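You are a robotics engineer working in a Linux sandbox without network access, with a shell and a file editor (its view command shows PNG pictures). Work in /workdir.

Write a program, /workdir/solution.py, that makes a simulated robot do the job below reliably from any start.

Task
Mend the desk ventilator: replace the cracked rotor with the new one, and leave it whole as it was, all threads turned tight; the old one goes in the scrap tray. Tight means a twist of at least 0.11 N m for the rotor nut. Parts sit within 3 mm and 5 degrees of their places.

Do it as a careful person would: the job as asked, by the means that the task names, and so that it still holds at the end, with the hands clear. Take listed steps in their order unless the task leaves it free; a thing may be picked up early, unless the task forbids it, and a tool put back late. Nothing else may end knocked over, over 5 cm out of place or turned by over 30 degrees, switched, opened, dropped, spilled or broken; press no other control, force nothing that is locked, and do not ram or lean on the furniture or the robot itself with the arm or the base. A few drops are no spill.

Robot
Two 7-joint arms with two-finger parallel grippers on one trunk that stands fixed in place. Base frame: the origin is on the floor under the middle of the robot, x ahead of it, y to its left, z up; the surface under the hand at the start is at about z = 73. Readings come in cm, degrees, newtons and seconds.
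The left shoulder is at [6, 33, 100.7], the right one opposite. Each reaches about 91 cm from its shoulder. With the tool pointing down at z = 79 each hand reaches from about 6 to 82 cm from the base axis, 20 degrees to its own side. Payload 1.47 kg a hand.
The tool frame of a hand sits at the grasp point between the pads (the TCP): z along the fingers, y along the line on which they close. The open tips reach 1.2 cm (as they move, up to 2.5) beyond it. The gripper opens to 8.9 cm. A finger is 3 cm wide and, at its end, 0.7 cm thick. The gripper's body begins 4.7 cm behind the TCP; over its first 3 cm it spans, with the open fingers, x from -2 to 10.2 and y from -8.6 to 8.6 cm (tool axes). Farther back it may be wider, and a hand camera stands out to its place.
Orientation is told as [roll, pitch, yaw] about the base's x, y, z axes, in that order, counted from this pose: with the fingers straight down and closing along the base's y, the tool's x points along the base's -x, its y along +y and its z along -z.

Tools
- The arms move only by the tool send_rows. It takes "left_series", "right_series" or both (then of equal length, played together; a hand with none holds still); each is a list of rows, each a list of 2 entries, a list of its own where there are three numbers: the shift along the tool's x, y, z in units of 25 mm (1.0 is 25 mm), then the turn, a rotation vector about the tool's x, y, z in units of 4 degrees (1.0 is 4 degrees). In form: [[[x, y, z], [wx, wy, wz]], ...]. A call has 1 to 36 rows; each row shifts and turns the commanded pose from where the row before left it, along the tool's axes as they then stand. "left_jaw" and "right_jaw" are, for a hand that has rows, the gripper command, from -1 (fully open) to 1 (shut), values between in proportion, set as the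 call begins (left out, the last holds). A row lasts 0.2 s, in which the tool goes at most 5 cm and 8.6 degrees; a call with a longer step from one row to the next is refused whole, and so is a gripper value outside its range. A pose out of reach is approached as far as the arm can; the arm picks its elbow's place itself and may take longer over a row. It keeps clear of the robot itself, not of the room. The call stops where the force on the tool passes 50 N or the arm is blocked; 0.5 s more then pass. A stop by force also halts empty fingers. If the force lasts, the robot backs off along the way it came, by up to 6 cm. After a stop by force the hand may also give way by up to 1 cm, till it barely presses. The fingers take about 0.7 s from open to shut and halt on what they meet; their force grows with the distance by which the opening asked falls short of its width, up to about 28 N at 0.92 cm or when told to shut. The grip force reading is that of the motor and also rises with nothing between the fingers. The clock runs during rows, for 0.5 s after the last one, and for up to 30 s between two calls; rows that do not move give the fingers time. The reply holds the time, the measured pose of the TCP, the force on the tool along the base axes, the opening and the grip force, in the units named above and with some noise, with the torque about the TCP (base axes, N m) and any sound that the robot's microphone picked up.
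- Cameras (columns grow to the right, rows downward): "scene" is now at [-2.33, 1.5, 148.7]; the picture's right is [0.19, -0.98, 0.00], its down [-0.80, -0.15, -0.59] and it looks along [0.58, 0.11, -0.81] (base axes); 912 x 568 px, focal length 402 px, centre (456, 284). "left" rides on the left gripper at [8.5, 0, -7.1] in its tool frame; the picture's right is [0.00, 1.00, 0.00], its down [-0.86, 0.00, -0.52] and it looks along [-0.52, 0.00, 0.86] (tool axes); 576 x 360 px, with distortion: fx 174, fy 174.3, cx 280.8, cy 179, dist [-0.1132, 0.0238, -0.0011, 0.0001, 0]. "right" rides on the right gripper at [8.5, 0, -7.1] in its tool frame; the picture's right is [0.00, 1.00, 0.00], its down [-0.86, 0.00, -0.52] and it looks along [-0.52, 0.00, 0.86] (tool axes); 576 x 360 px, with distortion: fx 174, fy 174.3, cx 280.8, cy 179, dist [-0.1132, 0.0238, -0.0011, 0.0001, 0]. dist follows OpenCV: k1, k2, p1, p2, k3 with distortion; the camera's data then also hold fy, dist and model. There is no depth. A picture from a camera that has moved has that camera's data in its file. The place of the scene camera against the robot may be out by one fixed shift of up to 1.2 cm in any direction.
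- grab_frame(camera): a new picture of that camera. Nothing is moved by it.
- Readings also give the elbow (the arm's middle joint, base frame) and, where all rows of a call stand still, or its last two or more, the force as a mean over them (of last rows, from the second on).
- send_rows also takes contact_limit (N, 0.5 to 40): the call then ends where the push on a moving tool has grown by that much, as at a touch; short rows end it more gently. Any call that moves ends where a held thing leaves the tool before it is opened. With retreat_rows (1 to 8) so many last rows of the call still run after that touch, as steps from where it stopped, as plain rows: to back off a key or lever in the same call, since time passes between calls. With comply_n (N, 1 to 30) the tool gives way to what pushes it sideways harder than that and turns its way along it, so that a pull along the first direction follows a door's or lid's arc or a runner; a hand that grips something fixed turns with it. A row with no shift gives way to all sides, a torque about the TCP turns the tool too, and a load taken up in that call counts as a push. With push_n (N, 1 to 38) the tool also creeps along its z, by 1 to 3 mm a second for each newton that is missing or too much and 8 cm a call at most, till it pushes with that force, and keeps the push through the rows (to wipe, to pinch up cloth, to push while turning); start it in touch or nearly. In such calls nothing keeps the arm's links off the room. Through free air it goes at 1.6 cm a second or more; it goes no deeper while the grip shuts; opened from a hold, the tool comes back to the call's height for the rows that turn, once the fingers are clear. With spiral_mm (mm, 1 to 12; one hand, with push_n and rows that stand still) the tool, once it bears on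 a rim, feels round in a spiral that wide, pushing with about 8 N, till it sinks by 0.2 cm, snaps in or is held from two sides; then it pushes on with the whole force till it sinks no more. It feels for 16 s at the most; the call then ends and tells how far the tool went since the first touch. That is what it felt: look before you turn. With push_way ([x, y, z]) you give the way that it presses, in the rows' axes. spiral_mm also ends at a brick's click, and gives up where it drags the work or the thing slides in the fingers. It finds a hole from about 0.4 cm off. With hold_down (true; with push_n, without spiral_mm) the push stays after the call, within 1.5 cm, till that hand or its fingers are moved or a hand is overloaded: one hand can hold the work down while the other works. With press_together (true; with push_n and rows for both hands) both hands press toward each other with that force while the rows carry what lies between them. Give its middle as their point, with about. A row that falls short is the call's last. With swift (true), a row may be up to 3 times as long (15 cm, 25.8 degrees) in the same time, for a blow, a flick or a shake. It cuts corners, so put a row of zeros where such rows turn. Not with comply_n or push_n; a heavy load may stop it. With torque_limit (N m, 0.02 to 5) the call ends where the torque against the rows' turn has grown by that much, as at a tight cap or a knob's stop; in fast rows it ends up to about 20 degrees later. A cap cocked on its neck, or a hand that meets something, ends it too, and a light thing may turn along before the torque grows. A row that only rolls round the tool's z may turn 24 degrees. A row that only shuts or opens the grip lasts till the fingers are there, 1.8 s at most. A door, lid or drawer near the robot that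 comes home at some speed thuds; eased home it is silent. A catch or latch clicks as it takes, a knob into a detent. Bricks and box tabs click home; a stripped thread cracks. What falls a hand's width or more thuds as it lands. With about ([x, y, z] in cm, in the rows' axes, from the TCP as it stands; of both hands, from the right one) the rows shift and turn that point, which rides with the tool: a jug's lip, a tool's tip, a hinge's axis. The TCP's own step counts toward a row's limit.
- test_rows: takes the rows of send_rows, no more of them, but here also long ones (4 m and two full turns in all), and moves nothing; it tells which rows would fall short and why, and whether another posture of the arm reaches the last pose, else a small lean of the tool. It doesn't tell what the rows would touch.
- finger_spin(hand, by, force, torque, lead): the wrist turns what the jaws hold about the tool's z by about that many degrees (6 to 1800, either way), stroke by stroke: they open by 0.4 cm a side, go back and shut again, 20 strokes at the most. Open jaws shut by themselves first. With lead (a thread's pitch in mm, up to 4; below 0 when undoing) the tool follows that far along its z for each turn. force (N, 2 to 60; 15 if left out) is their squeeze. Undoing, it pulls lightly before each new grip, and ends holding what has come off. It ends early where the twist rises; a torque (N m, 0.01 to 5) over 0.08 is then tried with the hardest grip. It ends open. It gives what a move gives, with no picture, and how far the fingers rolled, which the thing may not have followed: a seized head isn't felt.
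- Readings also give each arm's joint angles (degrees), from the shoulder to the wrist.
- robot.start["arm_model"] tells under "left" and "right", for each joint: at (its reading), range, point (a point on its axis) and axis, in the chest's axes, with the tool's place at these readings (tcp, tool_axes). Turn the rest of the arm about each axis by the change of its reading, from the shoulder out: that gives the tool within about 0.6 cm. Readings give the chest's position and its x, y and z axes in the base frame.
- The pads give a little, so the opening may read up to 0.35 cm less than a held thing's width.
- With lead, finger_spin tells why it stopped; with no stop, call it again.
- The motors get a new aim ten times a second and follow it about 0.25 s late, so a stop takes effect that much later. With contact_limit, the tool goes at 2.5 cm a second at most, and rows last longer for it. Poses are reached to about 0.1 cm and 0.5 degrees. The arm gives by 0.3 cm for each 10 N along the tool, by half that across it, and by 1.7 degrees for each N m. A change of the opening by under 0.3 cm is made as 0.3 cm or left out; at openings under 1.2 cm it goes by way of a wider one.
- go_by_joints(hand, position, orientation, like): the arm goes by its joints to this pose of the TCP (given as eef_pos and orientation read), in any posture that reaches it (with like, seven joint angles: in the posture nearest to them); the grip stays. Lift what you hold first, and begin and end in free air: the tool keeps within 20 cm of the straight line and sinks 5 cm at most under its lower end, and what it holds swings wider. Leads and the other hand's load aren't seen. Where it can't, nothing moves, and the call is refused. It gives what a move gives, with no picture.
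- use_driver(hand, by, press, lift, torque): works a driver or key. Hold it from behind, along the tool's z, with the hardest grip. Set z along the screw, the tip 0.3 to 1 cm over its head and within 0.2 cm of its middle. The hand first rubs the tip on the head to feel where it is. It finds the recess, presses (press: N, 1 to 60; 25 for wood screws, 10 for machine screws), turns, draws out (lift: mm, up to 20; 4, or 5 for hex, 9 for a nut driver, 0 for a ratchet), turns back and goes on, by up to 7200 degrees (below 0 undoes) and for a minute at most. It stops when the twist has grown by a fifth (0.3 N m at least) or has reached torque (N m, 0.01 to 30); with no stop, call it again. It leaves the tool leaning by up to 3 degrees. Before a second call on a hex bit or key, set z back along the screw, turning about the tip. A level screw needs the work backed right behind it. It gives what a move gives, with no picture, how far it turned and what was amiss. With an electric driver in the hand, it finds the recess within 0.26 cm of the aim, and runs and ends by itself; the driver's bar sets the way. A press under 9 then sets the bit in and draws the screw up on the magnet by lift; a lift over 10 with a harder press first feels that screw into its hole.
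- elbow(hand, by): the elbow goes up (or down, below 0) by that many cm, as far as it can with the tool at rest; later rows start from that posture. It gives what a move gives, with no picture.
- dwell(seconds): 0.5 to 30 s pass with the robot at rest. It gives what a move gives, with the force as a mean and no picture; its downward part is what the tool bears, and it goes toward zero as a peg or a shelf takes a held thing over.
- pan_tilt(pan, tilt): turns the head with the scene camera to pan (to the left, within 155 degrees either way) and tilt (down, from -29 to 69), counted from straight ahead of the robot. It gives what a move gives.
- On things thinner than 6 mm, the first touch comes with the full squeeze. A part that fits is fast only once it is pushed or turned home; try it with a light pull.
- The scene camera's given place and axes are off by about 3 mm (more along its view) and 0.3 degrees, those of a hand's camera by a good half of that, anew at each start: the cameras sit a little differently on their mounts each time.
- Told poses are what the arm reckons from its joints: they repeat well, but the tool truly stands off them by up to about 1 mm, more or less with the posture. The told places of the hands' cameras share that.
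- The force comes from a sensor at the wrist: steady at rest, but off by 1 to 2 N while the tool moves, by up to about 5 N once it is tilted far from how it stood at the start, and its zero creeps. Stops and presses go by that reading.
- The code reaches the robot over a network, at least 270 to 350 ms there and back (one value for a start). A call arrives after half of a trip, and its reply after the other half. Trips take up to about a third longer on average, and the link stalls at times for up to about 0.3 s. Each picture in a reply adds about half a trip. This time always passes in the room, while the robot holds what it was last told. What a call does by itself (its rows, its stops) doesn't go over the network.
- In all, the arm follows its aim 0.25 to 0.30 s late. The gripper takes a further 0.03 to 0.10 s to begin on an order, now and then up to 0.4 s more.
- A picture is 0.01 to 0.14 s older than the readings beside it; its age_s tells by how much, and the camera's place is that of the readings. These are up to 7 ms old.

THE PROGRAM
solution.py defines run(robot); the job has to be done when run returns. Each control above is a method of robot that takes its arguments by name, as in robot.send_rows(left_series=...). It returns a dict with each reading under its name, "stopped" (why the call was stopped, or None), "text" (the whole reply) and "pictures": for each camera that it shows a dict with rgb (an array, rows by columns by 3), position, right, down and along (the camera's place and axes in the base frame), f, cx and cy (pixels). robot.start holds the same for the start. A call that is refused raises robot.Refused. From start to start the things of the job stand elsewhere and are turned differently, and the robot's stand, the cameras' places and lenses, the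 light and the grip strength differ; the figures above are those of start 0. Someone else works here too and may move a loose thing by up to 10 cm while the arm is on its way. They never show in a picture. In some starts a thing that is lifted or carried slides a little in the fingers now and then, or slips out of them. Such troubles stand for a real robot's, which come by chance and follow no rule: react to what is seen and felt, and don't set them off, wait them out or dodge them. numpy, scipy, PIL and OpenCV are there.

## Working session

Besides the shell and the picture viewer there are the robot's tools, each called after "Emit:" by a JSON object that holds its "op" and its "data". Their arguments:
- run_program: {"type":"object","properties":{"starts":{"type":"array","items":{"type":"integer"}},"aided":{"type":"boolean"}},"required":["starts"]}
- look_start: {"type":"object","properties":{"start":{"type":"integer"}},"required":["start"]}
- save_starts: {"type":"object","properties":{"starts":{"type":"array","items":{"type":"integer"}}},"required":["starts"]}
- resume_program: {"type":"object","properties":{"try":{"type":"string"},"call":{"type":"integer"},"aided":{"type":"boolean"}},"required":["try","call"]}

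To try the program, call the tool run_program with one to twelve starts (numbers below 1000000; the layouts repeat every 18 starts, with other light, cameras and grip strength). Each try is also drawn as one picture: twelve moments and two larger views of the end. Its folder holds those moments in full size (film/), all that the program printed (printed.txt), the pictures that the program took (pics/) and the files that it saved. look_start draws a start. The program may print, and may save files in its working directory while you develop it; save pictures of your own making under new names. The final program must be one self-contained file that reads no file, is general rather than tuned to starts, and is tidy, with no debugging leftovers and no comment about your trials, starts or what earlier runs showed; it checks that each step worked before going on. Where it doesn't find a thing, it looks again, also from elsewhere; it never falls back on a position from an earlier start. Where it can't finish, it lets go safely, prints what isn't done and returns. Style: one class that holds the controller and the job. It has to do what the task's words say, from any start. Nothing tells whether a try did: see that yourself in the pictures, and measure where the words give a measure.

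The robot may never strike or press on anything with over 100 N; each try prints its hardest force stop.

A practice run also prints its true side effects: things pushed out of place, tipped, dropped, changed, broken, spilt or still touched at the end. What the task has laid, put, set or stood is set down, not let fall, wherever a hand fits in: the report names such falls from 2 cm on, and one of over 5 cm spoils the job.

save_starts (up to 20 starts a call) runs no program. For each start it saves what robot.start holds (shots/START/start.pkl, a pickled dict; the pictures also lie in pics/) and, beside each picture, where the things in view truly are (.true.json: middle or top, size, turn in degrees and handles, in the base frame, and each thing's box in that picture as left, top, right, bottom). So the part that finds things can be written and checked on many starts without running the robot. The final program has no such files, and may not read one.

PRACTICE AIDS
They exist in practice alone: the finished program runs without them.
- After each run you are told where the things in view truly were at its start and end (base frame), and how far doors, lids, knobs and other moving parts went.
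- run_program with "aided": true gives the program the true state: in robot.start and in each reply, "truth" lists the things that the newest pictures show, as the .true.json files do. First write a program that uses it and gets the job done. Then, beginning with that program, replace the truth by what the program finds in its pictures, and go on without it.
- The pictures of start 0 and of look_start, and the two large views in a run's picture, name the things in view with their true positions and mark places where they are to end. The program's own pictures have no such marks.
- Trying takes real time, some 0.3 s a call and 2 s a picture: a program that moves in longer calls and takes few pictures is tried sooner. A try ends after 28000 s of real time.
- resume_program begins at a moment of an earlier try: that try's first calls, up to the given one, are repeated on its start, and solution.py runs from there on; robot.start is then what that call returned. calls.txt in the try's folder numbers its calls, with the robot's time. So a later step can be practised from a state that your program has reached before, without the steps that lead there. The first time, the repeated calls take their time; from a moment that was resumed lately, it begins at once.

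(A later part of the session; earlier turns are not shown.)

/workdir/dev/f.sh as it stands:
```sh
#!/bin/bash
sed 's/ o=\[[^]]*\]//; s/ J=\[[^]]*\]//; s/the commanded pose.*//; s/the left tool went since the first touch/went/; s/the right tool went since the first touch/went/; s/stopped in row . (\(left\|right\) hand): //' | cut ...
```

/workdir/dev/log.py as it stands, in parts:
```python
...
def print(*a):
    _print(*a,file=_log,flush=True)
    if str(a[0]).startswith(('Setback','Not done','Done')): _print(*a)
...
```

View /workdir/runs/033_start18/film.png

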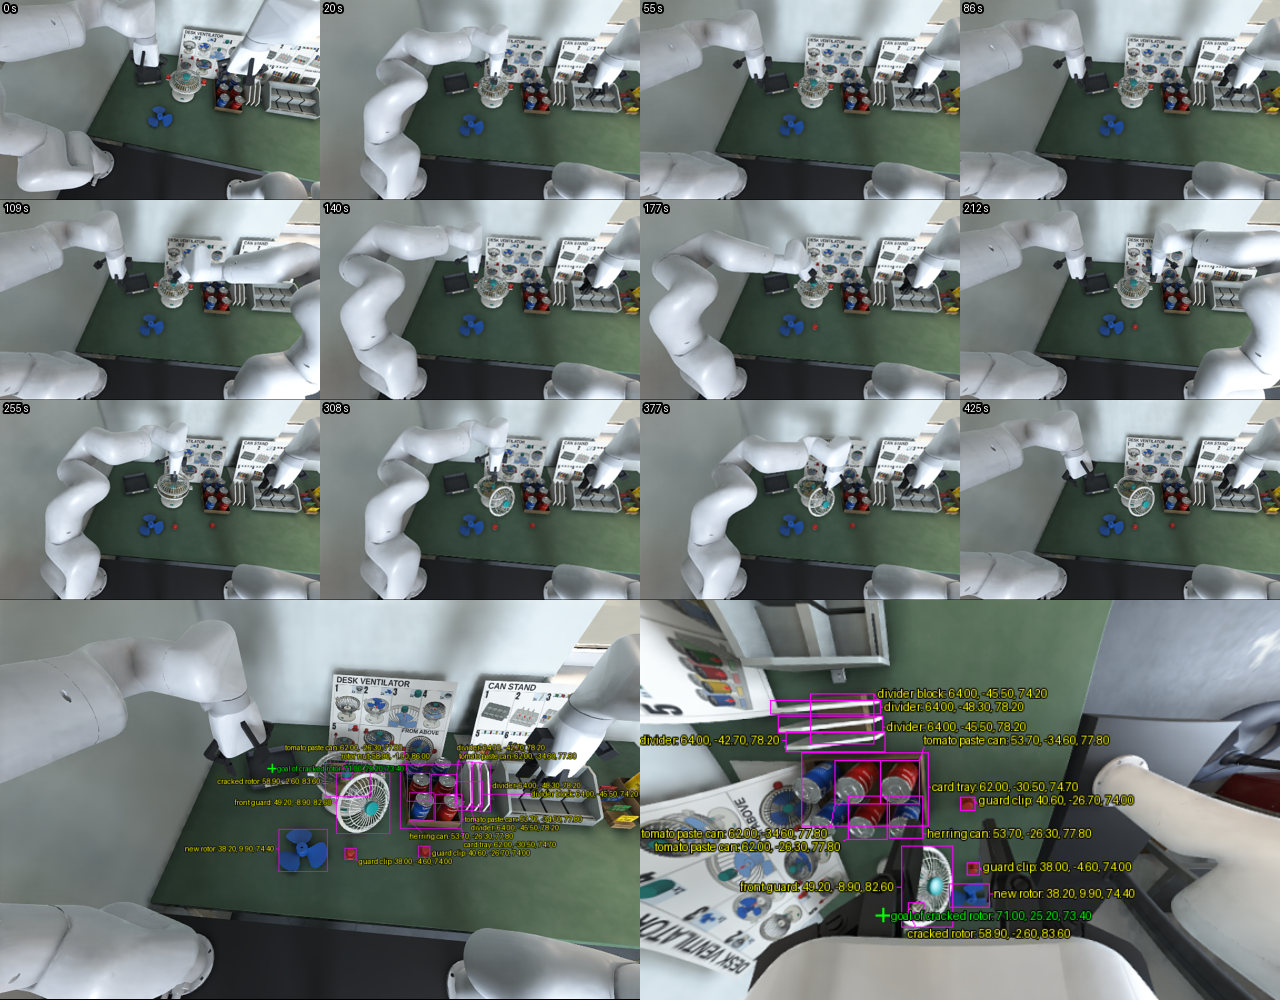

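```bash
cd /workdir; grep -n "" runs/033_start26/log.txt | sed -n '243,322p' | sed 's/ J=\[[^]]*\]//; s/the commanded pose.*//' | cut -c1-190; python3 - <<'EOF'
import re,glob,numpy as np
for f in sorted(glob.glob('/workdir/runs/0[23][256]*/log.txt')):
    prev=None
    for l in open(f):
        m=re.search(r'inhand \[([^\]]*)\]',l)
        if not m: prev=None if 'PIC' not in l and l[0]=='#' else prev; continue
        v=np.array(eval(m.group(1)))
        if prev is not None and np.linalg.norm(v-prev)>0.3: print(f.split('/')[-2],l.split(' p=')[0],prev,v)
        prev=v
EOF
```

```text
243:#242 PIC 35 scene fit_guard>pick_up>find_loose>look_around>scene
244:#243 842.0 fit_guard>pick_up>find_loose>examine>sight>measure>travel l  p=[34.3,-14.98,94.93] o=[0.2,0.3,-120.1] F=[0.2,0.0,0.4] Tz=-0.01 gap=5.96 
245:#244 847.4 fit_guard>pick_up>find_loose>examine>sight>measure>approach l  p=[34.33,-14.89,85.62] o=[-0.2,0.0,-120.1] F=[0.2,0.1,0.3] Tz=-0.01 gap=5.96 
246:#245 PIC 36 left fit_guard>pick_up>find_loose>examine>sight>measure
247:#246 849.2 fit_guard>pick_up>find_loose>examine>sight>measure>approach l  p=[34.83,-14.1,85.64] o=[0.0,-0.5,-119.6] F=[0.6,-0.4,0.3] Tz=-0.01 gap=5.96 
248:#247 PIC 37 left fit_guard>pick_up>find_loose>examine>sight>measure
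249:#248 852.2 fit_guard>pick_up>grip>settle>approach l  p=[34.93,-14.18,81.69] o=[0.2,0.3,-120.1] F=[0.0,-0.2,0.0] Tz=-0.01 gap=5.96 
250:#249 853.2 fit_guard>pick_up>grip>settle l  p=[34.88,-14.16,81.75] o=[0.2,0.3,-120.1] F=[0.1,0.0,0.3] Tz=0.0 gap=5.96 
251:#250 855.2 fit_guard>pick_up>grip l  p=[34.83,-14.11,79.29] o=[0.2,0.3,-120.1] F=[0.4,-0.1,-0.1] Tz=0.0 gap=5.96 
252:#251 856.9 fit_guard>pick_up>grip>jaw l  p=[34.83,-14.1,79.29] o=[0.2,0.3,-120.1] F=[0.2,-0.1,0.1] Tz=0.0 gap=0.0 
253:Setback in 'fit the guard': the guard is not in the fingers
254:#252 858.1 let_go>withdraw>release>jaw l  p=[34.83,-14.1,79.29] o=[0.2,0.3,-120.1] F=[0.3,0.1,0.0] Tz=0.0 gap=1.61 
255:#253 859.5 let_go>withdraw>release>shift l  p=[34.81,-14.07,82.21] o=[0.2,0.2,-120.1] F=[0.3,0.1,0.3] Tz=-0.01 gap=1.61 
256:#254 861.8 let_go>rest>rise>shift l  p=[34.88,-14.04,95.06] o=[0.2,0.3,-120.1] F=[0.4,0.2,0.1] Tz=-0.01 gap=1.61 
257:#255 865.8 let_go>rest l  p=[44.12,21.99,104.03] o=[0.1,-0.2,-120.1] F=[0.1,0.1,0.0] Tz=-0.01 gap=1.61 
258:#256 869.3 fit_guard>survey>measure>travel l  p=[58.95,-1.99,96.77] o=[-0.1,0.2,-89.6] F=[0.3,-0.4,-0.1] Tz=0.0 gap=1.61 
259:#257 870.7 fit_guard>survey>measure>jaw l  p=[58.94,-1.97,96.78] o=[-0.1,0.1,-89.6] F=[0.2,0.0,0.1] Tz=0.0 gap=6.05 
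260:#258 872.5 fit_guard>survey>measure>approach l  p=[58.95,-1.98,94.42] o=[-0.1,0.2,-90.1] F=[0.8,0.1,-0.1] Tz=-0.01 gap=6.05 
261:#259 PIC 38 left fit_guard>survey>measure
262:#260 PIC 39 scene fit_guard>pick_up>find_loose>look_around>scene
263:#261 876.9 fit_guard>pick_up>find_loose>examine>sight>measure>travel>rest l  p=[44.06,22.04,103.87] o=[0.1,-0.1,-90.2] F=[0.3,-0.1,0.3] Tz=-0.01 gap=6.05 
264:#262 883.2 fit_guard>pick_up>find_loose>examine>sight>measure>travel>swing l  p=[43.97,21.96,103.97] o=[-0.1,0.2,0.0] F=[0.2,0.0,0.2] Tz=-0.01 gap=6.05 
265:#263 886.6 fit_guard>pick_up>find_loose>examine>sight>measure>travel l  p=[41.2,-8.58,96.99] o=[0.1,-0.3,0.1] F=[0.4,-0.1,0.4] Tz=-0.01 gap=6.05 
266:#264 892.1 fit_guard>pick_up>find_loose>examine>sight>measure>approach l  p=[41.24,-8.51,85.66] o=[0.1,-0.2,0.1] F=[0.4,0.0,0.2] Tz=0.0 gap=6.05 
267:#265 PIC 40 left fit_guard>pick_up>find_loose>examine>sight>measure
268:#266 893.8 fit_guard>pick_up>find_loose>examine>sight>measure>approach l  p=[41.76,-7.74,85.69] o=[0.0,0.3,0.1] F=[0.2,0.0,0.0] Tz=-0.01 gap=6.05 
269:#267 PIC 41 left fit_guard>pick_up>find_loose>examine>sight>measure
270:#268 896.8 fit_guard>pick_up>grip>settle>approach l  p=[41.67,-7.81,81.71] o=[0.1,-0.2,0.0] F=[0.2,0.0,0.4] Tz=0.0 gap=6.05 
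271:#269 898.6 fit_guard>pick_up>grip l  p=[41.71,-7.71,79.27] o=[0.1,-0.2,0.0] F=[0.3,-0.1,0.1] Tz=0.0 gap=6.05 
272:#270 900.6 fit_guard>pick_up>grip>jaw l  p=[41.7,-7.71,79.29] o=[0.1,-0.2,0.0] F=[-0.1,0.3,1.1] Tz=0.03 gap=4.12 
273:#271 903.0 fit_guard>pick_up>take>rise>shift l  p=[41.76,-7.79,95.02] o=[0.1,-0.2,0.1] F=[0.2,0.0,-0.6] Tz=-0.01 gap=4.07 
274:#272 906.4 fit_guard>insert>travel>rest l  p=[44.13,22.08,103.95] o=[-0.2,0.3,-0.2] F=[0.4,0.0,-0.5] Tz=0.0 gap=4.07 
275:#273 912.7 fit_guard>insert>travel>swing l  p=[44.04,22.02,103.97] o=[0.1,-0.1,-90.1] F=[0.2,0.1,-0.3] Tz=0.0 gap=4.07 
276:#274 916.0 fit_guard>insert>travel l  p=[58.9,-2.0,96.98] o=[0.0,0.0,-90.1] F=[0.0,-0.5,-0.1] Tz=0.0 gap=4.07 
277:#275 918.2 fit_guard>insert>settle>approach l  p=[58.9,-1.98,93.55] o=[-0.1,0.0,-90.1] F=[0.5,0.0,-0.4] Tz=0.0 gap=4.07 
278:#276 919.8 fit_guard>insert>touch l  p=[58.89,-1.93,93.14] o=[0.0,0.1,-90.1] F=[0.2,0.4,0.2] Tz=-0.03 gap=4.07 ['TOUCH']
279:#277 931.2 fit_guard>insert l {'push_n': 5,'spiral_mm': 3} p=[58.28,-1.26,92.78] o=[-0.7,0.1,-87.5] F=[5.5,1.9,3.4] Tz=0.06 gap=4.07 ['the left tool went since the first touch: [-0.6,0.6
280:#278 935.1 fit_guard>insert>ease>press l {'push_n': 1} p=[58.63,-1.16,92.74] o=[-1.8,0.5,-87.9] F=[0.8,0.4,-0.4] Tz=-0.02 gap=4.07 
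281:#279 946.4 fit_guard>insert l {'push_n': 5,'spiral_mm': 3} p=[58.56,-0.64,92.45] o=[-1.2,-0.2,-87.6] F=[1.7,0.2,-0.3] Tz=-0.02 gap=4.07 ['the left tool went since the first touch: [-0.14
282:#280 950.2 fit_guard>insert>ease>press l {'push_n': 1} p=[58.59,-0.69,92.47] o=[-1.7,-0.3,-87.7] F=[0.4,-0.1,0.7] Tz=0.01 gap=4.07 
283:Setback in 'fit the guard': the guard does not go onto its seat
284:#281 951.5 let_go>park>rise>shift l  p=[58.52,-0.71,94.94] o=[-1.7,-0.3,-87.7] F=[0.5,-0.1,-0.6] Tz=0.0 gap=4.07 
285:#282 PIC 42 scene let_go>park>free_place>scene
286:#283 955.0 let_go>park>travel l  p=[35.07,-14.02,95.02] o=[0.0,-0.2,-119.9] F=[0.3,-0.2,-0.5] Tz=-0.01 gap=4.07 
287:#284 956.6 let_go>park>set_down l  p=[35.05,-14.11,87.29] o=[0.2,-0.1,-119.8] F=[0.5,-0.3,-0.2] Tz=0.0 gap=4.07 
288:#285 960.1 let_go>park>set_down l  p=[34.98,-13.9,81.23] o=[0.1,-0.1,-119.8] F=[0.5,-0.1,-0.4] Tz=0.0 gap=4.07 
289:#286 963.1 let_go>park>set_down>touch l  p=[34.96,-13.9,79.47] o=[0.0,-0.1,-119.8] F=[0.4,-0.3,-0.3] Tz=0.0 gap=4.07 ['TOUCH']
290:#287 964.3 let_go>park>set_down>release>jaw l  p=[35.03,-13.89,79.44] o=[0.1,-0.1,-119.8] F=[0.2,-0.2,0.2] Tz=0.0 gap=5.68 
291:#288 965.8 let_go>park>set_down>release>shift l  p=[35.0,-13.86,82.39] o=[0.1,-0.2,-119.8] F=[0.5,0.0,0.0] Tz=0.0 gap=5.68 
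292:#289 968.0 let_go>rest>rise>shift l  p=[34.92,-13.86,95.06] o=[0.1,-0.1,-119.8] F=[0.1,0.1,0.0] Tz=0.0 gap=5.68 
293:#290 972.0 let_go>rest l  p=[44.04,21.99,103.98] o=[0.1,-0.2,-119.8] F=[0.4,-0.1,0.1] Tz=0.0 gap=5.68 
294:#291 975.2 fit_guard>survey>measure>travel l  p=[58.86,-2.04,96.9] o=[0.0,0.4,-90.2] F=[1.1,-0.1,0.6] Tz=0.0 gap=5.68 
295:#292 976.8 fit_guard>survey>measure>jaw l  p=[58.83,-2.06,96.8] o=[0.0,0.3,-90.3] F=[0.5,-0.1,0.1] Tz=0.0 gap=5.96 
296:#293 978.6 fit_guard>survey>measure>approach l  p=[58.94,-1.98,94.45] o=[0.0,-0.1,-89.8] F=[0.0,0.1,0.8] Tz=-0.01 gap=5.96 
297:#294 PIC 43 left fit_guard>survey>measure
298:#295 PIC 44 scene fit_guard>pick_up>find_loose>look_around>scene
299:#296 983.1 fit_guard>pick_up>find_loose>examine>sight>measure>travel l  p=[34.28,-14.67,94.96] o=[0.4,0.2,-120.1] F=[-0.2,-0.1,0.3] Tz=0.0 gap=5.96 
300:#297 987.8 fit_guard>pick_up>find_loose>examine>sight>measure>approach l  p=[34.35,-14.74,85.64] o=[-0.1,-0.1,-120.0] F=[0.5,0.1,0.3] Tz=0.0 gap=5.96 
301:#298 PIC 45 left fit_guard>pick_up>find_loose>examine>sight>measure
302:#299 989.6 fit_guard>pick_up>find_loose>examine>sight>measure>approach l  p=[34.92,-14.01,85.7] o=[-0.1,-0.1,-120.0] F=[0.6,-0.2,0.2] Tz=0.0 gap=5.96 
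303:#300 PIC 46 left fit_guard>pick_up>find_loose>examine>sight>measure
304:#301 992.6 fit_guard>pick_up>grip>settle>approach l  p=[34.92,-13.98,81.68] o=[-0.1,-0.1,-120.0] F=[0.5,0.1,0.4] Tz=0.0 gap=5.96 
305:#302 994.4 fit_guard>pick_up>grip l  p=[34.89,-14.03,79.26] o=[-0.1,-0.1,-120.1] F=[0.4,0.1,0.0] Tz=0.0 gap=5.96 
306:#303 996.1 fit_guard>pick_up>grip>jaw l  p=[34.92,-13.99,79.28] o=[-0.1,-0.1,-120.0] F=[0.6,0.0,0.2] Tz=0.0 gap=4.07 
307:#304 998.6 fit_guard>pick_up>take>rise>shift l  p=[34.91,-14.02,94.95] o=[-0.2,0.2,-120.0] F=[0.6,0.0,-0.3] Tz=0.0 gap=4.07 
308:#305 1001.6 fit_guard>insert>travel l  p=[58.82,-2.19,94.94] o=[-0.1,0.0,-90.0] F=[0.4,0.1,-0.3] Tz=0.0 gap=4.07 
309:#306 1003.0 fit_guard>insert>settle>approach l  p=[58.79,-2.16,93.57] o=[0.0,0.0,-90.0] F=[0.5,-0.2,-0.5] Tz=0.0 gap=4.07 
310:#307 1006.3 fit_guard>insert>touch l  p=[58.85,-2.18,91.78] o=[0.0,0.0,-90.1] F=[0.5,0.1,0.5] Tz=-0.01 gap=4.07 ['TOUCH']
311:#308 1007.5 fit_guard>release>jaw l  p=[58.85,-2.18,91.78] o=[-0.1,0.0,-90.1] F=[0.3,0.1,0.2] Tz=0.0 gap=5.68 
312:#309 1009.0 fit_guard>release>shift l  p=[58.83,-2.16,94.78] o=[0.0,0.0,-90.1] F=[0.4,0.1,0.1] Tz=0.0 gap=5.68 
313:#310 1010.5 fit_guard>survey>measure>jaw l  p=[58.84,-2.15,94.77] o=[0.0,0.0,-90.1] F=[0.6,0.0,0.1] Tz=0.0 gap=5.96 
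314:#311 1011.5 fit_guard>survey>measure>approach l  p=[58.83,-2.17,94.38] o=[-0.1,0.0,-90.1] F=[0.6,0.2,0.3] Tz=0.0 gap=5.96 
315:#312 PIC 47 left fit_guard>survey>measure
316:#313 1014.6 fit_guard>sight>measure>approach l  p=[58.81,-2.17,98.13] o=[0.0,0.0,-90.1] F=[0.3,0.1,-0.1] Tz=0.0 gap=5.96 
317:#314 PIC 48 left fit_guard>sight>measure
318:#315 1017.5 fit_clip>survey>measure>approach l  p=[58.87,-2.17,94.39] o=[0.0,0.0,-89.6] F=[0.5,0.1,0.2] Tz=0.0 gap=5.96 
319:#316 PIC 49 left fit_clip>survey>measure
320:#317 1021.4 fit_clip>rest l  p=[44.01,22.07,103.86] o=[0.3,-0.3,-90.1] F=[0.4,-0.2,0.0] Tz=0.0 gap=5.96 
321:#318 PIC 50 scene fit_clip>pick_up>find_loose>look_around>scene
322:#319 1025.1 fit_clip>pick_up>find_loose>examine>travel l  p=[37.66,-5.53,96.91] o=[0.1,0.2,-89.9] F=[0.7,0.3,0.1] Tz=0.0 gap=5.96 
026_start3 #88 209.7 take_clip_off>put_aside>park>set_down r  [-0.1   0.02  2.01] [4.95 8.38 9.82]
032_start14 #60 152.1 take_clip_off>put_aside>park>set_down l  [ 0.04 -0.03  2.05] [1.84 4.76 4.61]
032_start14 #213 500.6 take_clip_off>put_aside>park>travel l  [0.03 0.04 2.06] [-4.31  5.44 21.99]
032_start14 #279 666.4 take_clip_off>put_aside>pick_up>move_tumbled>set_down r  [-0.1  -0.02  1.89] [-0.11 -0.01  1.53]
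032_start3 #111 265.1 take_guard_off>put_aside>park>set_down l  [-0.01 -0.06  3.96] [-0.02 -0.01  4.35]
032_start3 #182 609.8 fit_new_rotor>insert>travel l  [-0.08  0.01  2.8 ] [-0.08 -0.01  3.16]
```

```bash
cd /workdir && wc -l dev/main.py && sed -n 1,420p dev/main.py
```

```text
929 dev/main.py
"""Mend the desk ventilator: swap its cracked rotor for the new one.

Lengths are in cm and angles in degrees; places are in the robot's base frame.
A tool's yaw is the bearing from its camera to its fingers.
"""
from collections import namedtuple
from functools import partial

import cv2
import numpy as np
from scipy import ndimage
from scipy.optimize import least_squares
from scipy.spatial.transform import Rotation

TABLE = 73.0
CARRY = TABLE + 22.0        # tool height at which a held part clears the ventilator
SIDE = {"left": 1, "right": -1}
OTHER = {"left": "right", "right": "left"}
SHOULDER = {"left": (6.0, 33.0), "right": (6.0, -33.0)}
REST = {"left": (44.0, 22.0, TABLE + 31.0), "right": (44.0, -42.0, TABLE + 31.0)}
YAW = {"left": 270, "right": -270}      # with the camera on the hand's own side
PARKING = {"left": (-21, 6), "right": (-19, -27), "guard": (-24, -12)}      # from the ventilator
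WORKSPACE = (50.0, -5.0), 50.0, 0.5     # middle, half width and cell of the table's chart
FINGERTIP = 2.5             # how far nearly shut fingers reach beyond the tool point
CAMERA_ASIDE = 8.5          # of a hand's camera from the tool's axis
STANDOFF = 8.3              # height of the tool over what its camera measures
TIP_LEANS = -25, 50         # of the tool, where it takes and where it leaves a tumbled part
UP = 0, 0, 1
STILL = [[0, 0, 0], [0, 0, 0]]
TRIES = 5

RIM_HEIGHT, RIM_RADIUS = TABLE + 13.1, 10.1
PEG_RADIUS = 10.8
KNOB_TOP = TABLE + 17.4
TRAY_FLOOR, TRAY_RIM, TRAY_WIDTH = TABLE + 0.4, TABLE + 2.8, 18.0
NUT_PITCH = 1.0             # mm
NUT_TIGHT, NUT_HOME = 0.13, 0.18        # N m: tight with a margin, and hard against its stop

# area: what shows of its colour from above; width, play: the finger gap that holds it;
# grip, mark: heights of the tool point and of the sighted feature over its foot;
# seat: height of its foot when fitted; lead: how far it sinks into its seat;
# shape: the (bottom, top, radius) of each drum of a part small enough to tumble;
# tilt: the angle from upright at which it then lies on its side.
Part = namedtuple("Part", "name hand colour area radius width grip mark seat lead shape tilt play",
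                  defaults=((), 90, 0.45))
CLIPS = {hand: Part(f"{hand} clip", hand, "red", 9.5, 1.65, 2.2, 3.15, 0.75, TABLE + 13.1, 1.2,
                    ((0.0, 0.25, 1.65), (0.25, 1.4, 0.9), (1.4, 2.1, 1.15)), 108) for hand in SIDE}
NUT = Part("nut", "left", "teal", 9.0, 1.5, 2.95, 2.9, 1.35, TABLE + 12.0, 1.0, ((0.0, 2.0, 1.5),))
GUARD = Part("guard", "left", "teal", 15.5, 9.6, 4.1, 6.25, 4.35, TABLE + 12.5, 0.6)
OLD_ROTOR = Part("old rotor", "left", "brown", 95.0, 7.8, 3.35, 4.2, 2.8, TABLE + 9.2, 3.8)
NEW_ROTOR = OLD_ROTOR._replace(name="new rotor", colour="blue")


class VentilatorMender:
    """Finds the parts in the pictures, moves the arms and does the job."""

    def __init__(self, robot):
        self.robot = robot
        self.state = robot.start
        self.yaw = dict.fromkeys(SIDE)          # unwrapped; None while the posture is unknown
        self.aim = dict.fromkeys(SIDE)          # the axes each tool is meant to have
        self.held = dict.fromkeys(SIDE)
        self.pressing = dict.fromkeys(SIDE, False)
        self.camera_shift = {hand: np.zeros(3) for hand in SIDE}
        self.peg_shift = {hand: np.zeros(2) for hand in SIDE}
        self.head = None
        self.view = None                        # the picture of the latest measurement
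        self.chart = None                       # how much bare table lies round each spot
        self.centre = None                      # the ventilator's axis
        self.bearing = None                     # from its axis to its left peg
        self.places = {}                        # where parts were last known to be

    # ---------------------------------------------------------------- the job

    def run(self):
        steps = [
            ("find the ventilator", self.find_ventilator),
            ("take the left clip off", partial(self.take_clip_off, "left")),
            ("take the right clip off", partial(self.take_clip_off, "right")),
            ("take the guard off", self.take_guard_off),
            ("unscrew the nut", self.unscrew_nut),
            ("put the old rotor in the scrap tray", self.scrap_old_rotor),
            ("fit the new rotor", self.fit_new_rotor),
            ("screw the nut on tight", self.fit_nut),
            ("fit the guard", self.fit_guard),
            ("fit the left clip", partial(self.fit_clip, "left")),
            ("fit the right clip", partial(self.fit_clip, "right")),
        ]
        while steps and self.attempt(*steps[0]):
            steps.pop(0)
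        self.let_go()
        print("Not done: " + "; ".join(name for name, _ in steps) if steps else "Done.")

    def attempt(self, name, step):
        """Run a step; after a setback, free the hands and begin it again."""
        for _ in range(TRIES):
            try:
                step()
                return True
            except (RuntimeError, self.robot.Refused) as trouble:
                print(f"Setback in '{name}': {trouble}")
                self.let_go()
        return False

    def let_go(self):
        """Set down what is carried, release what is not, and draw both hands back."""
        for hand in sorted(SIDE, key=lambda hand: self.held[hand] is not None):
            unload = [self.park, self.rest, self.park] if self.held[hand] else []
            for action in unload + [self.withdraw, self.rest]:
                try:
                    action(hand)
                except (RuntimeError, self.robot.Refused) as trouble:
                    print(f"Setback in clearing the {hand} hand: {trouble}")

    def find_ventilator(self):
        for hand in SIDE:
            self.swing(hand, YAW[hand])
        for picture in self.look_around():
            self.centre = self.see_part(picture, WORKSPACE[0], GUARD, GUARD.seat, within=32.0)
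            if self.centre is not None:
                break
        else:
            raise RuntimeError("the ventilator is not in sight")
        self.rest("right")
        self.survey()
        self.calibrate("left", self.centre, RIM_HEIGHT, self.see_rim)
        self.rest("left")
        clip = CLIPS["right"]
        self.calibrate("right", self.peg("right"), clip.seat + clip.mark,
                       partial(self.see_part, part=clip, foot=clip.seat, within=2.5))
        self.rest("right")

    def take_clip_off(self, hand):
        clip = CLIPS[hand]
        self.survey()
        self.rest("left")
        self.hold_ventilator(OTHER[hand])
        place = self.sight(hand, clip, self.peg(hand), clip.seat, YAW[hand], within=1.5)
        if place is not None:
            if clip.name not in self.places:
                self.peg_shift[hand] += place - self.peg(hand)
            self.grip(hand, clip, place, clip.seat)
            self.shift(hand, 2.5, step=0.2)
            self.take(hand, clip)
        self.rest(OTHER[hand])
        self.put_aside(clip)

    def take_guard_off(self):
        self.survey()
        place = self.sight("left", GUARD, self.centre, GUARD.seat, YAW["left"], within=1.5)
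        if place is not None:
            self.grip("left", GUARD, place, GUARD.seat)
            self.shift("left", 1.5, step=0.3)
            self.take("left", GUARD)
        self.put_aside(GUARD)

    def unscrew_nut(self):
        self.survey()
        if self.on_shaft(NUT):
            self.grip("left", NUT, self.centre, NUT.seat)
            self.spin(-1, "come off", force=25)
            self.shift("left", 1.0, step=0.2)
            self.take("left", NUT)
        self.put_aside(NUT)

    def scrap_old_rotor(self):
        self.survey()
        on_shaft = self.on_shaft(OLD_ROTOR)
        tray, holds_rotor = self.find_tray()
        if holds_rotor:
            return
        place, foot = (self.centre, OLD_ROTOR.seat) if on_shaft else self.find_loose(OLD_ROTOR)[1:3]
        lean = max(self.lean_for(tray), self.lean_for(place) * (not on_shaft))
        rotor = OLD_ROTOR._replace(grip=OLD_ROTOR.grip + self.lean_rise(lean))
        self.travel("left", place, self.toward_shoulder("left", place), lean)
        self.grip("left", rotor, place, foot)
        self.shift("left", 4.5, step=0.5)
        self.take("left", rotor)
        way = tray - self.centre
        clear = self.centre + way * min(1.0, 21.0 / np.linalg.norm(way))
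        self.travel("left", clear, self.toward_shoulder("left", tray), lean)
        self.set_down("left", tray, TRAY_FLOOR)
        if not self.look_into_tray(tray)[1]:
            raise RuntimeError("the old rotor does not lie in the tray")

    def fit_new_rotor(self):
        self.survey()
        self.pick_up(NEW_ROTOR)
        self.insert(NEW_ROTOR, self.centre, NEW_ROTOR.seat + 1.0, spiral=4)
        self.release("left")
        self.survey()
        if not self.on_shaft(NEW_ROTOR):
            raise RuntimeError("the new rotor is not on the shaft")

    def fit_nut(self):
        self.survey()
        if self.on_shaft(NUT):
            self.grip("left", NUT, self.centre, NUT.seat + 0.3)
        else:
            self.pick_up(NUT)
            self.insert(NUT, self.centre, NUT.seat + 0.8, spiral=3)
        self.spin(1, "twist", force=20, torque=0.07)
        self.release("left")
        self.survey()
        if not self.on_shaft(NUT):
            raise RuntimeError("the nut is not on the shaft")
        self.tighten_nut()

    def tighten_nut(self):
        """Turn in small steps and read the twist at rest, so that the ventilator is not turned along."""
        self.send("left", [STILL] * 4)
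        zero = self.state["left_wrist_torque"][2]
        self.grip("left", NUT, self.centre, NUT.seat)
        self.yaw["left"] = None
        tight_steps = 0
        for _ in range(16):
            self.send("left", [[[0, 0, 0], [0, 0, 0.4]]] * 2 + [STILL] * 3)
            twist = self.state["left_wrist_torque"][2] - zero
            tight_steps += twist >= NUT_TIGHT
            if twist >= NUT_HOME or tight_steps == 6:
                self.release("left")
                return
        raise RuntimeError("the nut is not tight yet")

    def fit_guard(self):
        self.survey()
        self.pick_up(GUARD)
        self.insert(GUARD, self.centre, GUARD.seat + 0.3, spiral=3)
        self.release("left")
        self.survey()
        if self.sight("left", GUARD, self.centre, GUARD.seat, YAW["left"], within=0.4) is None:
            raise RuntimeError("the guard sits askew")

    def fit_clip(self, hand):
        clip = CLIPS[hand]
        self.survey()
        self.rest("left")
        if np.linalg.norm(self.places[clip.name] - self.peg(hand)) < 5.0:
            self.take_clip_off(hand)
        self.pick_up(clip)
        self.travel(hand, self.peg(hand), YAW[hand])
        self.hold_ventilator(OTHER[hand])
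        self.insert(clip, self.peg(hand), clip.seat + 0.9, spiral=5)
        for force in (20, 29, 38):
            if "snap" not in self.state["text"]:
                self.press(hand, force)
        if "snap" not in self.state["text"]:
            raise RuntimeError("the clip did not snap home")
        self.release(hand)
        self.rest(OTHER[hand])
        if self.sight(hand, clip, self.peg(hand), clip.seat, YAW[hand], within=1.0) is None:
            raise RuntimeError("the clip is not on its peg")
        self.rest(hand)

    # ---------------------------------------------------------------- handling

    def hold_ventilator(self, hand):
        """Press on the guard's knob with shut fingers, leaning away from the other hand."""
        self.rise(hand)
        self.jaw(hand, 0)
        axes = self.axes(225 * SIDE[hand], 25, 125 * SIDE[hand])
        point = np.append(self.centre, KNOB_TOP) - FINGERTIP * axes[:, 2]
        self.move(hand, point + [0, 0, 6], axes)
        self.move(hand, point + [0, 0, 1.5], axes)
        self.touch(hand, point[2] - 0.8)
        self.press(hand, 30, hold_down=True)

    def press(self, hand, force, **options):
        """Push straight down, giving way to the sides."""
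        self.pressing[hand] = force > 1
        self.send(hand, [STILL] * 15, push_n=force, push_way=(-self.pose(hand)[1][2]).tolist(),
                  comply_n=1, **options)

    def ease(self, hand):
        if self.pressing[hand]:
            self.press(hand, 1)

    def grip(self, hand, part, place, foot):
        height = foot + part.grip
        self.jaw(hand, part.width + part.play + 1.55)
        self.settle(hand, (*place, height + 2.5))
        self.move(hand, (*place, height), step=0.5, contact_limit=6)
        if self.state["stopped"]:
            if self.pose(hand)[0][2] > height + 1.3:
                raise RuntimeError(f"the fingers met something beside the {part.name}")
            self.shift(hand, 0.3, step=0.3)
        self.jaw(hand, 0)
        self.check_grip(hand, part)

    def check_grip(self, hand, part):
        self.places[part.name] = self.pose(hand)[0][:2]
        if abs(self.state[hand + "_finger_gap"] - part.width) > part.play:
            self.held[hand] = None
            raise RuntimeError(f"the {part.name} is not in the fingers")

    def take(self, hand, part):
        """Count a gripped part as carried from here on, and lift it."""
        self.check_grip(hand, part)
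        self.held[hand] = part
        self.rise(hand)

    def pick_up(self, part):
        """Take a part from the table; one that has strayed or tumbled is first set down properly."""
        sought = part
        for _ in range(8):
            hand, place, foot, top = self.find_loose(sought)
            sought = part if top[2] > 0.5 else part._replace(hand="right")
            if top[2] < 0.5:
                self.move_tumbled(hand, sought, place, top)
                continue
            ready = foot == TABLE and hand == part.hand
            self.grip(hand, part if ready else self.any_way_up(part), place, foot)
            self.take(hand, part if ready else self.any_way_up(part))
            if ready:
                return
            self.park(hand)
        raise RuntimeError(f"the {part.name} cannot be stood up")

    def move_tumbled(self, hand, part, place, top):
        """The left hand passes a tumbled part on; the right one, which has room to lean, stands it up."""
        wanted = self.yaw[hand] if abs(top[2]) > 0.5 else self.bearing_of(-top)
        yaw = self.clear_yaw(hand, part, place, wanted)
        self.travel(hand, place, yaw)
        self.grip(hand, self.any_way_up(part), place, TABLE)
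        self.take(hand, self.any_way_up(part))
        if hand == "left":
            self.park(hand)
            return
        place = self.free_place(hand, part, room=11.0)
        across = self.toward_shoulder(hand, place) - 80
        self.travel(hand, place, across + 180 * (self.between(yaw, wanted) > 90))
        self.set_down(hand, place, TABLE)
        for _ in range(3):
            place, top = self.examine(hand, part, place, across)
            askew = 0 if abs(top[2]) > 0.5 else (self.bearing_of(-top) - across + 180) % 360 - 180
            if top[2] > 0.5 or abs(askew) > 25:
                break
            self.tip(hand, part, place, across + askew)
        self.rest(hand)

    def tip(self, hand, part, place, yaw):
        """Grip a part leaning one way and set it down leaning the other, so that it settles on its next face."""
        part = self.any_way_up(part)
        part = part._replace(grip=part.grip + self.lean_rise(-TIP_LEANS[0]))
        before, after = (place + 2.0 * np.sin(np.radians(lean)) * self.heading(yaw) for lean in TIP_LEANS)
        self.travel(hand, before, yaw, TIP_LEANS[0])
        self.grip(hand, part, before, TABLE)
        self.take(hand, part)
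        self.travel(hand, after, yaw, TIP_LEANS[1])
        self.set_down(hand, after, TABLE)
        self.rise(hand)

    @staticmethod
    def any_way_up(part):
        return part._replace(width=2.6, play=1.1, grip=2.9) if part.shape else part

    def put_aside(self, part):
        """Park a part just taken off; if it was already off its seat, fetch it from where it lies."""
        if not self.held[part.hand]:
            self.pick_up(part)
        self.park(part.hand)
        self.rest("right")

    def park(self, hand):
        part = self.held[hand]
        if part:
            self.rise(hand)
            place = self.free_place(hand, part, room=max(part.radius + 2.5, 6.0))
            self.travel(hand, place, self.clear_yaw(hand, part, place))
            self.set_down(hand, place, TABLE)

    def set_down(self, hand, place, floor):
        part = self.held[hand]
        height = floor + part.grip
        self.move(hand, (*place, height + 8.0))
        self.move(hand, (*place, height + 2.0), step=0.5, contact_limit=6)
        if not self.state["stopped"]:
            self.touch(hand, height - 2.0)
        if self.pose(hand)[0][2] > height + 1.5:
            raise RuntimeError(f"something is in the way of the {part.name}")
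        self.release(hand)

    def insert(self, part, place, entered, spiral):
        """Lower a held part onto its seat and feel for the way in until its foot is below `entered`."""
        hand = part.hand
        self.travel(hand, place, YAW[hand])
        self.settle(hand, (*place, part.seat + part.lead + part.grip + 1.2))
        self.touch(hand, part.seat + part.grip - 1.0)
        for feels_left in (2, 1, 0):
            if self.pose(hand)[0][2] - part.grip < entered:
                break
            if not feels_left:
                raise RuntimeError(f"the {part.name} does not go onto its seat")
            self.pressing[hand] = True
            self.send(hand, [STILL] * 5, push_n=5, spiral_mm=spiral)
            self.ease(hand)
        self.held[hand] = None

    def spin(self, way, sign, **options):
        """Turn the nut on (way 1) or off (way -1) until the reply holds `sign`."""
        self.ease("left")
        self.yaw["left"] = None
        for _ in range(5):
            self.call("finger_spin", hand="left", by=1800 * way, lead=NUT_PITCH * way, **options)
            if sign in (self.state["stopped"] or ""):
                return
        raise RuntimeError("the nut does not run along its thread")

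    def release(self, hand):
        """Open the fingers a little and go straight up."""
        self.held[hand] = None
        self.ease(hand)
        self.jaw(hand, min(self.state[hand + "_finger_gap"] + 1.6, 8.8))
        self.shift(hand, 3.0, step=1.0)

    def withdraw(self, hand):
        if self.held[hand]:
            self.touch(hand, TABLE)
        if self.held[hand] or self.pose(hand)[0][2] < CARRY - 1.0:
            self.release(hand)
```

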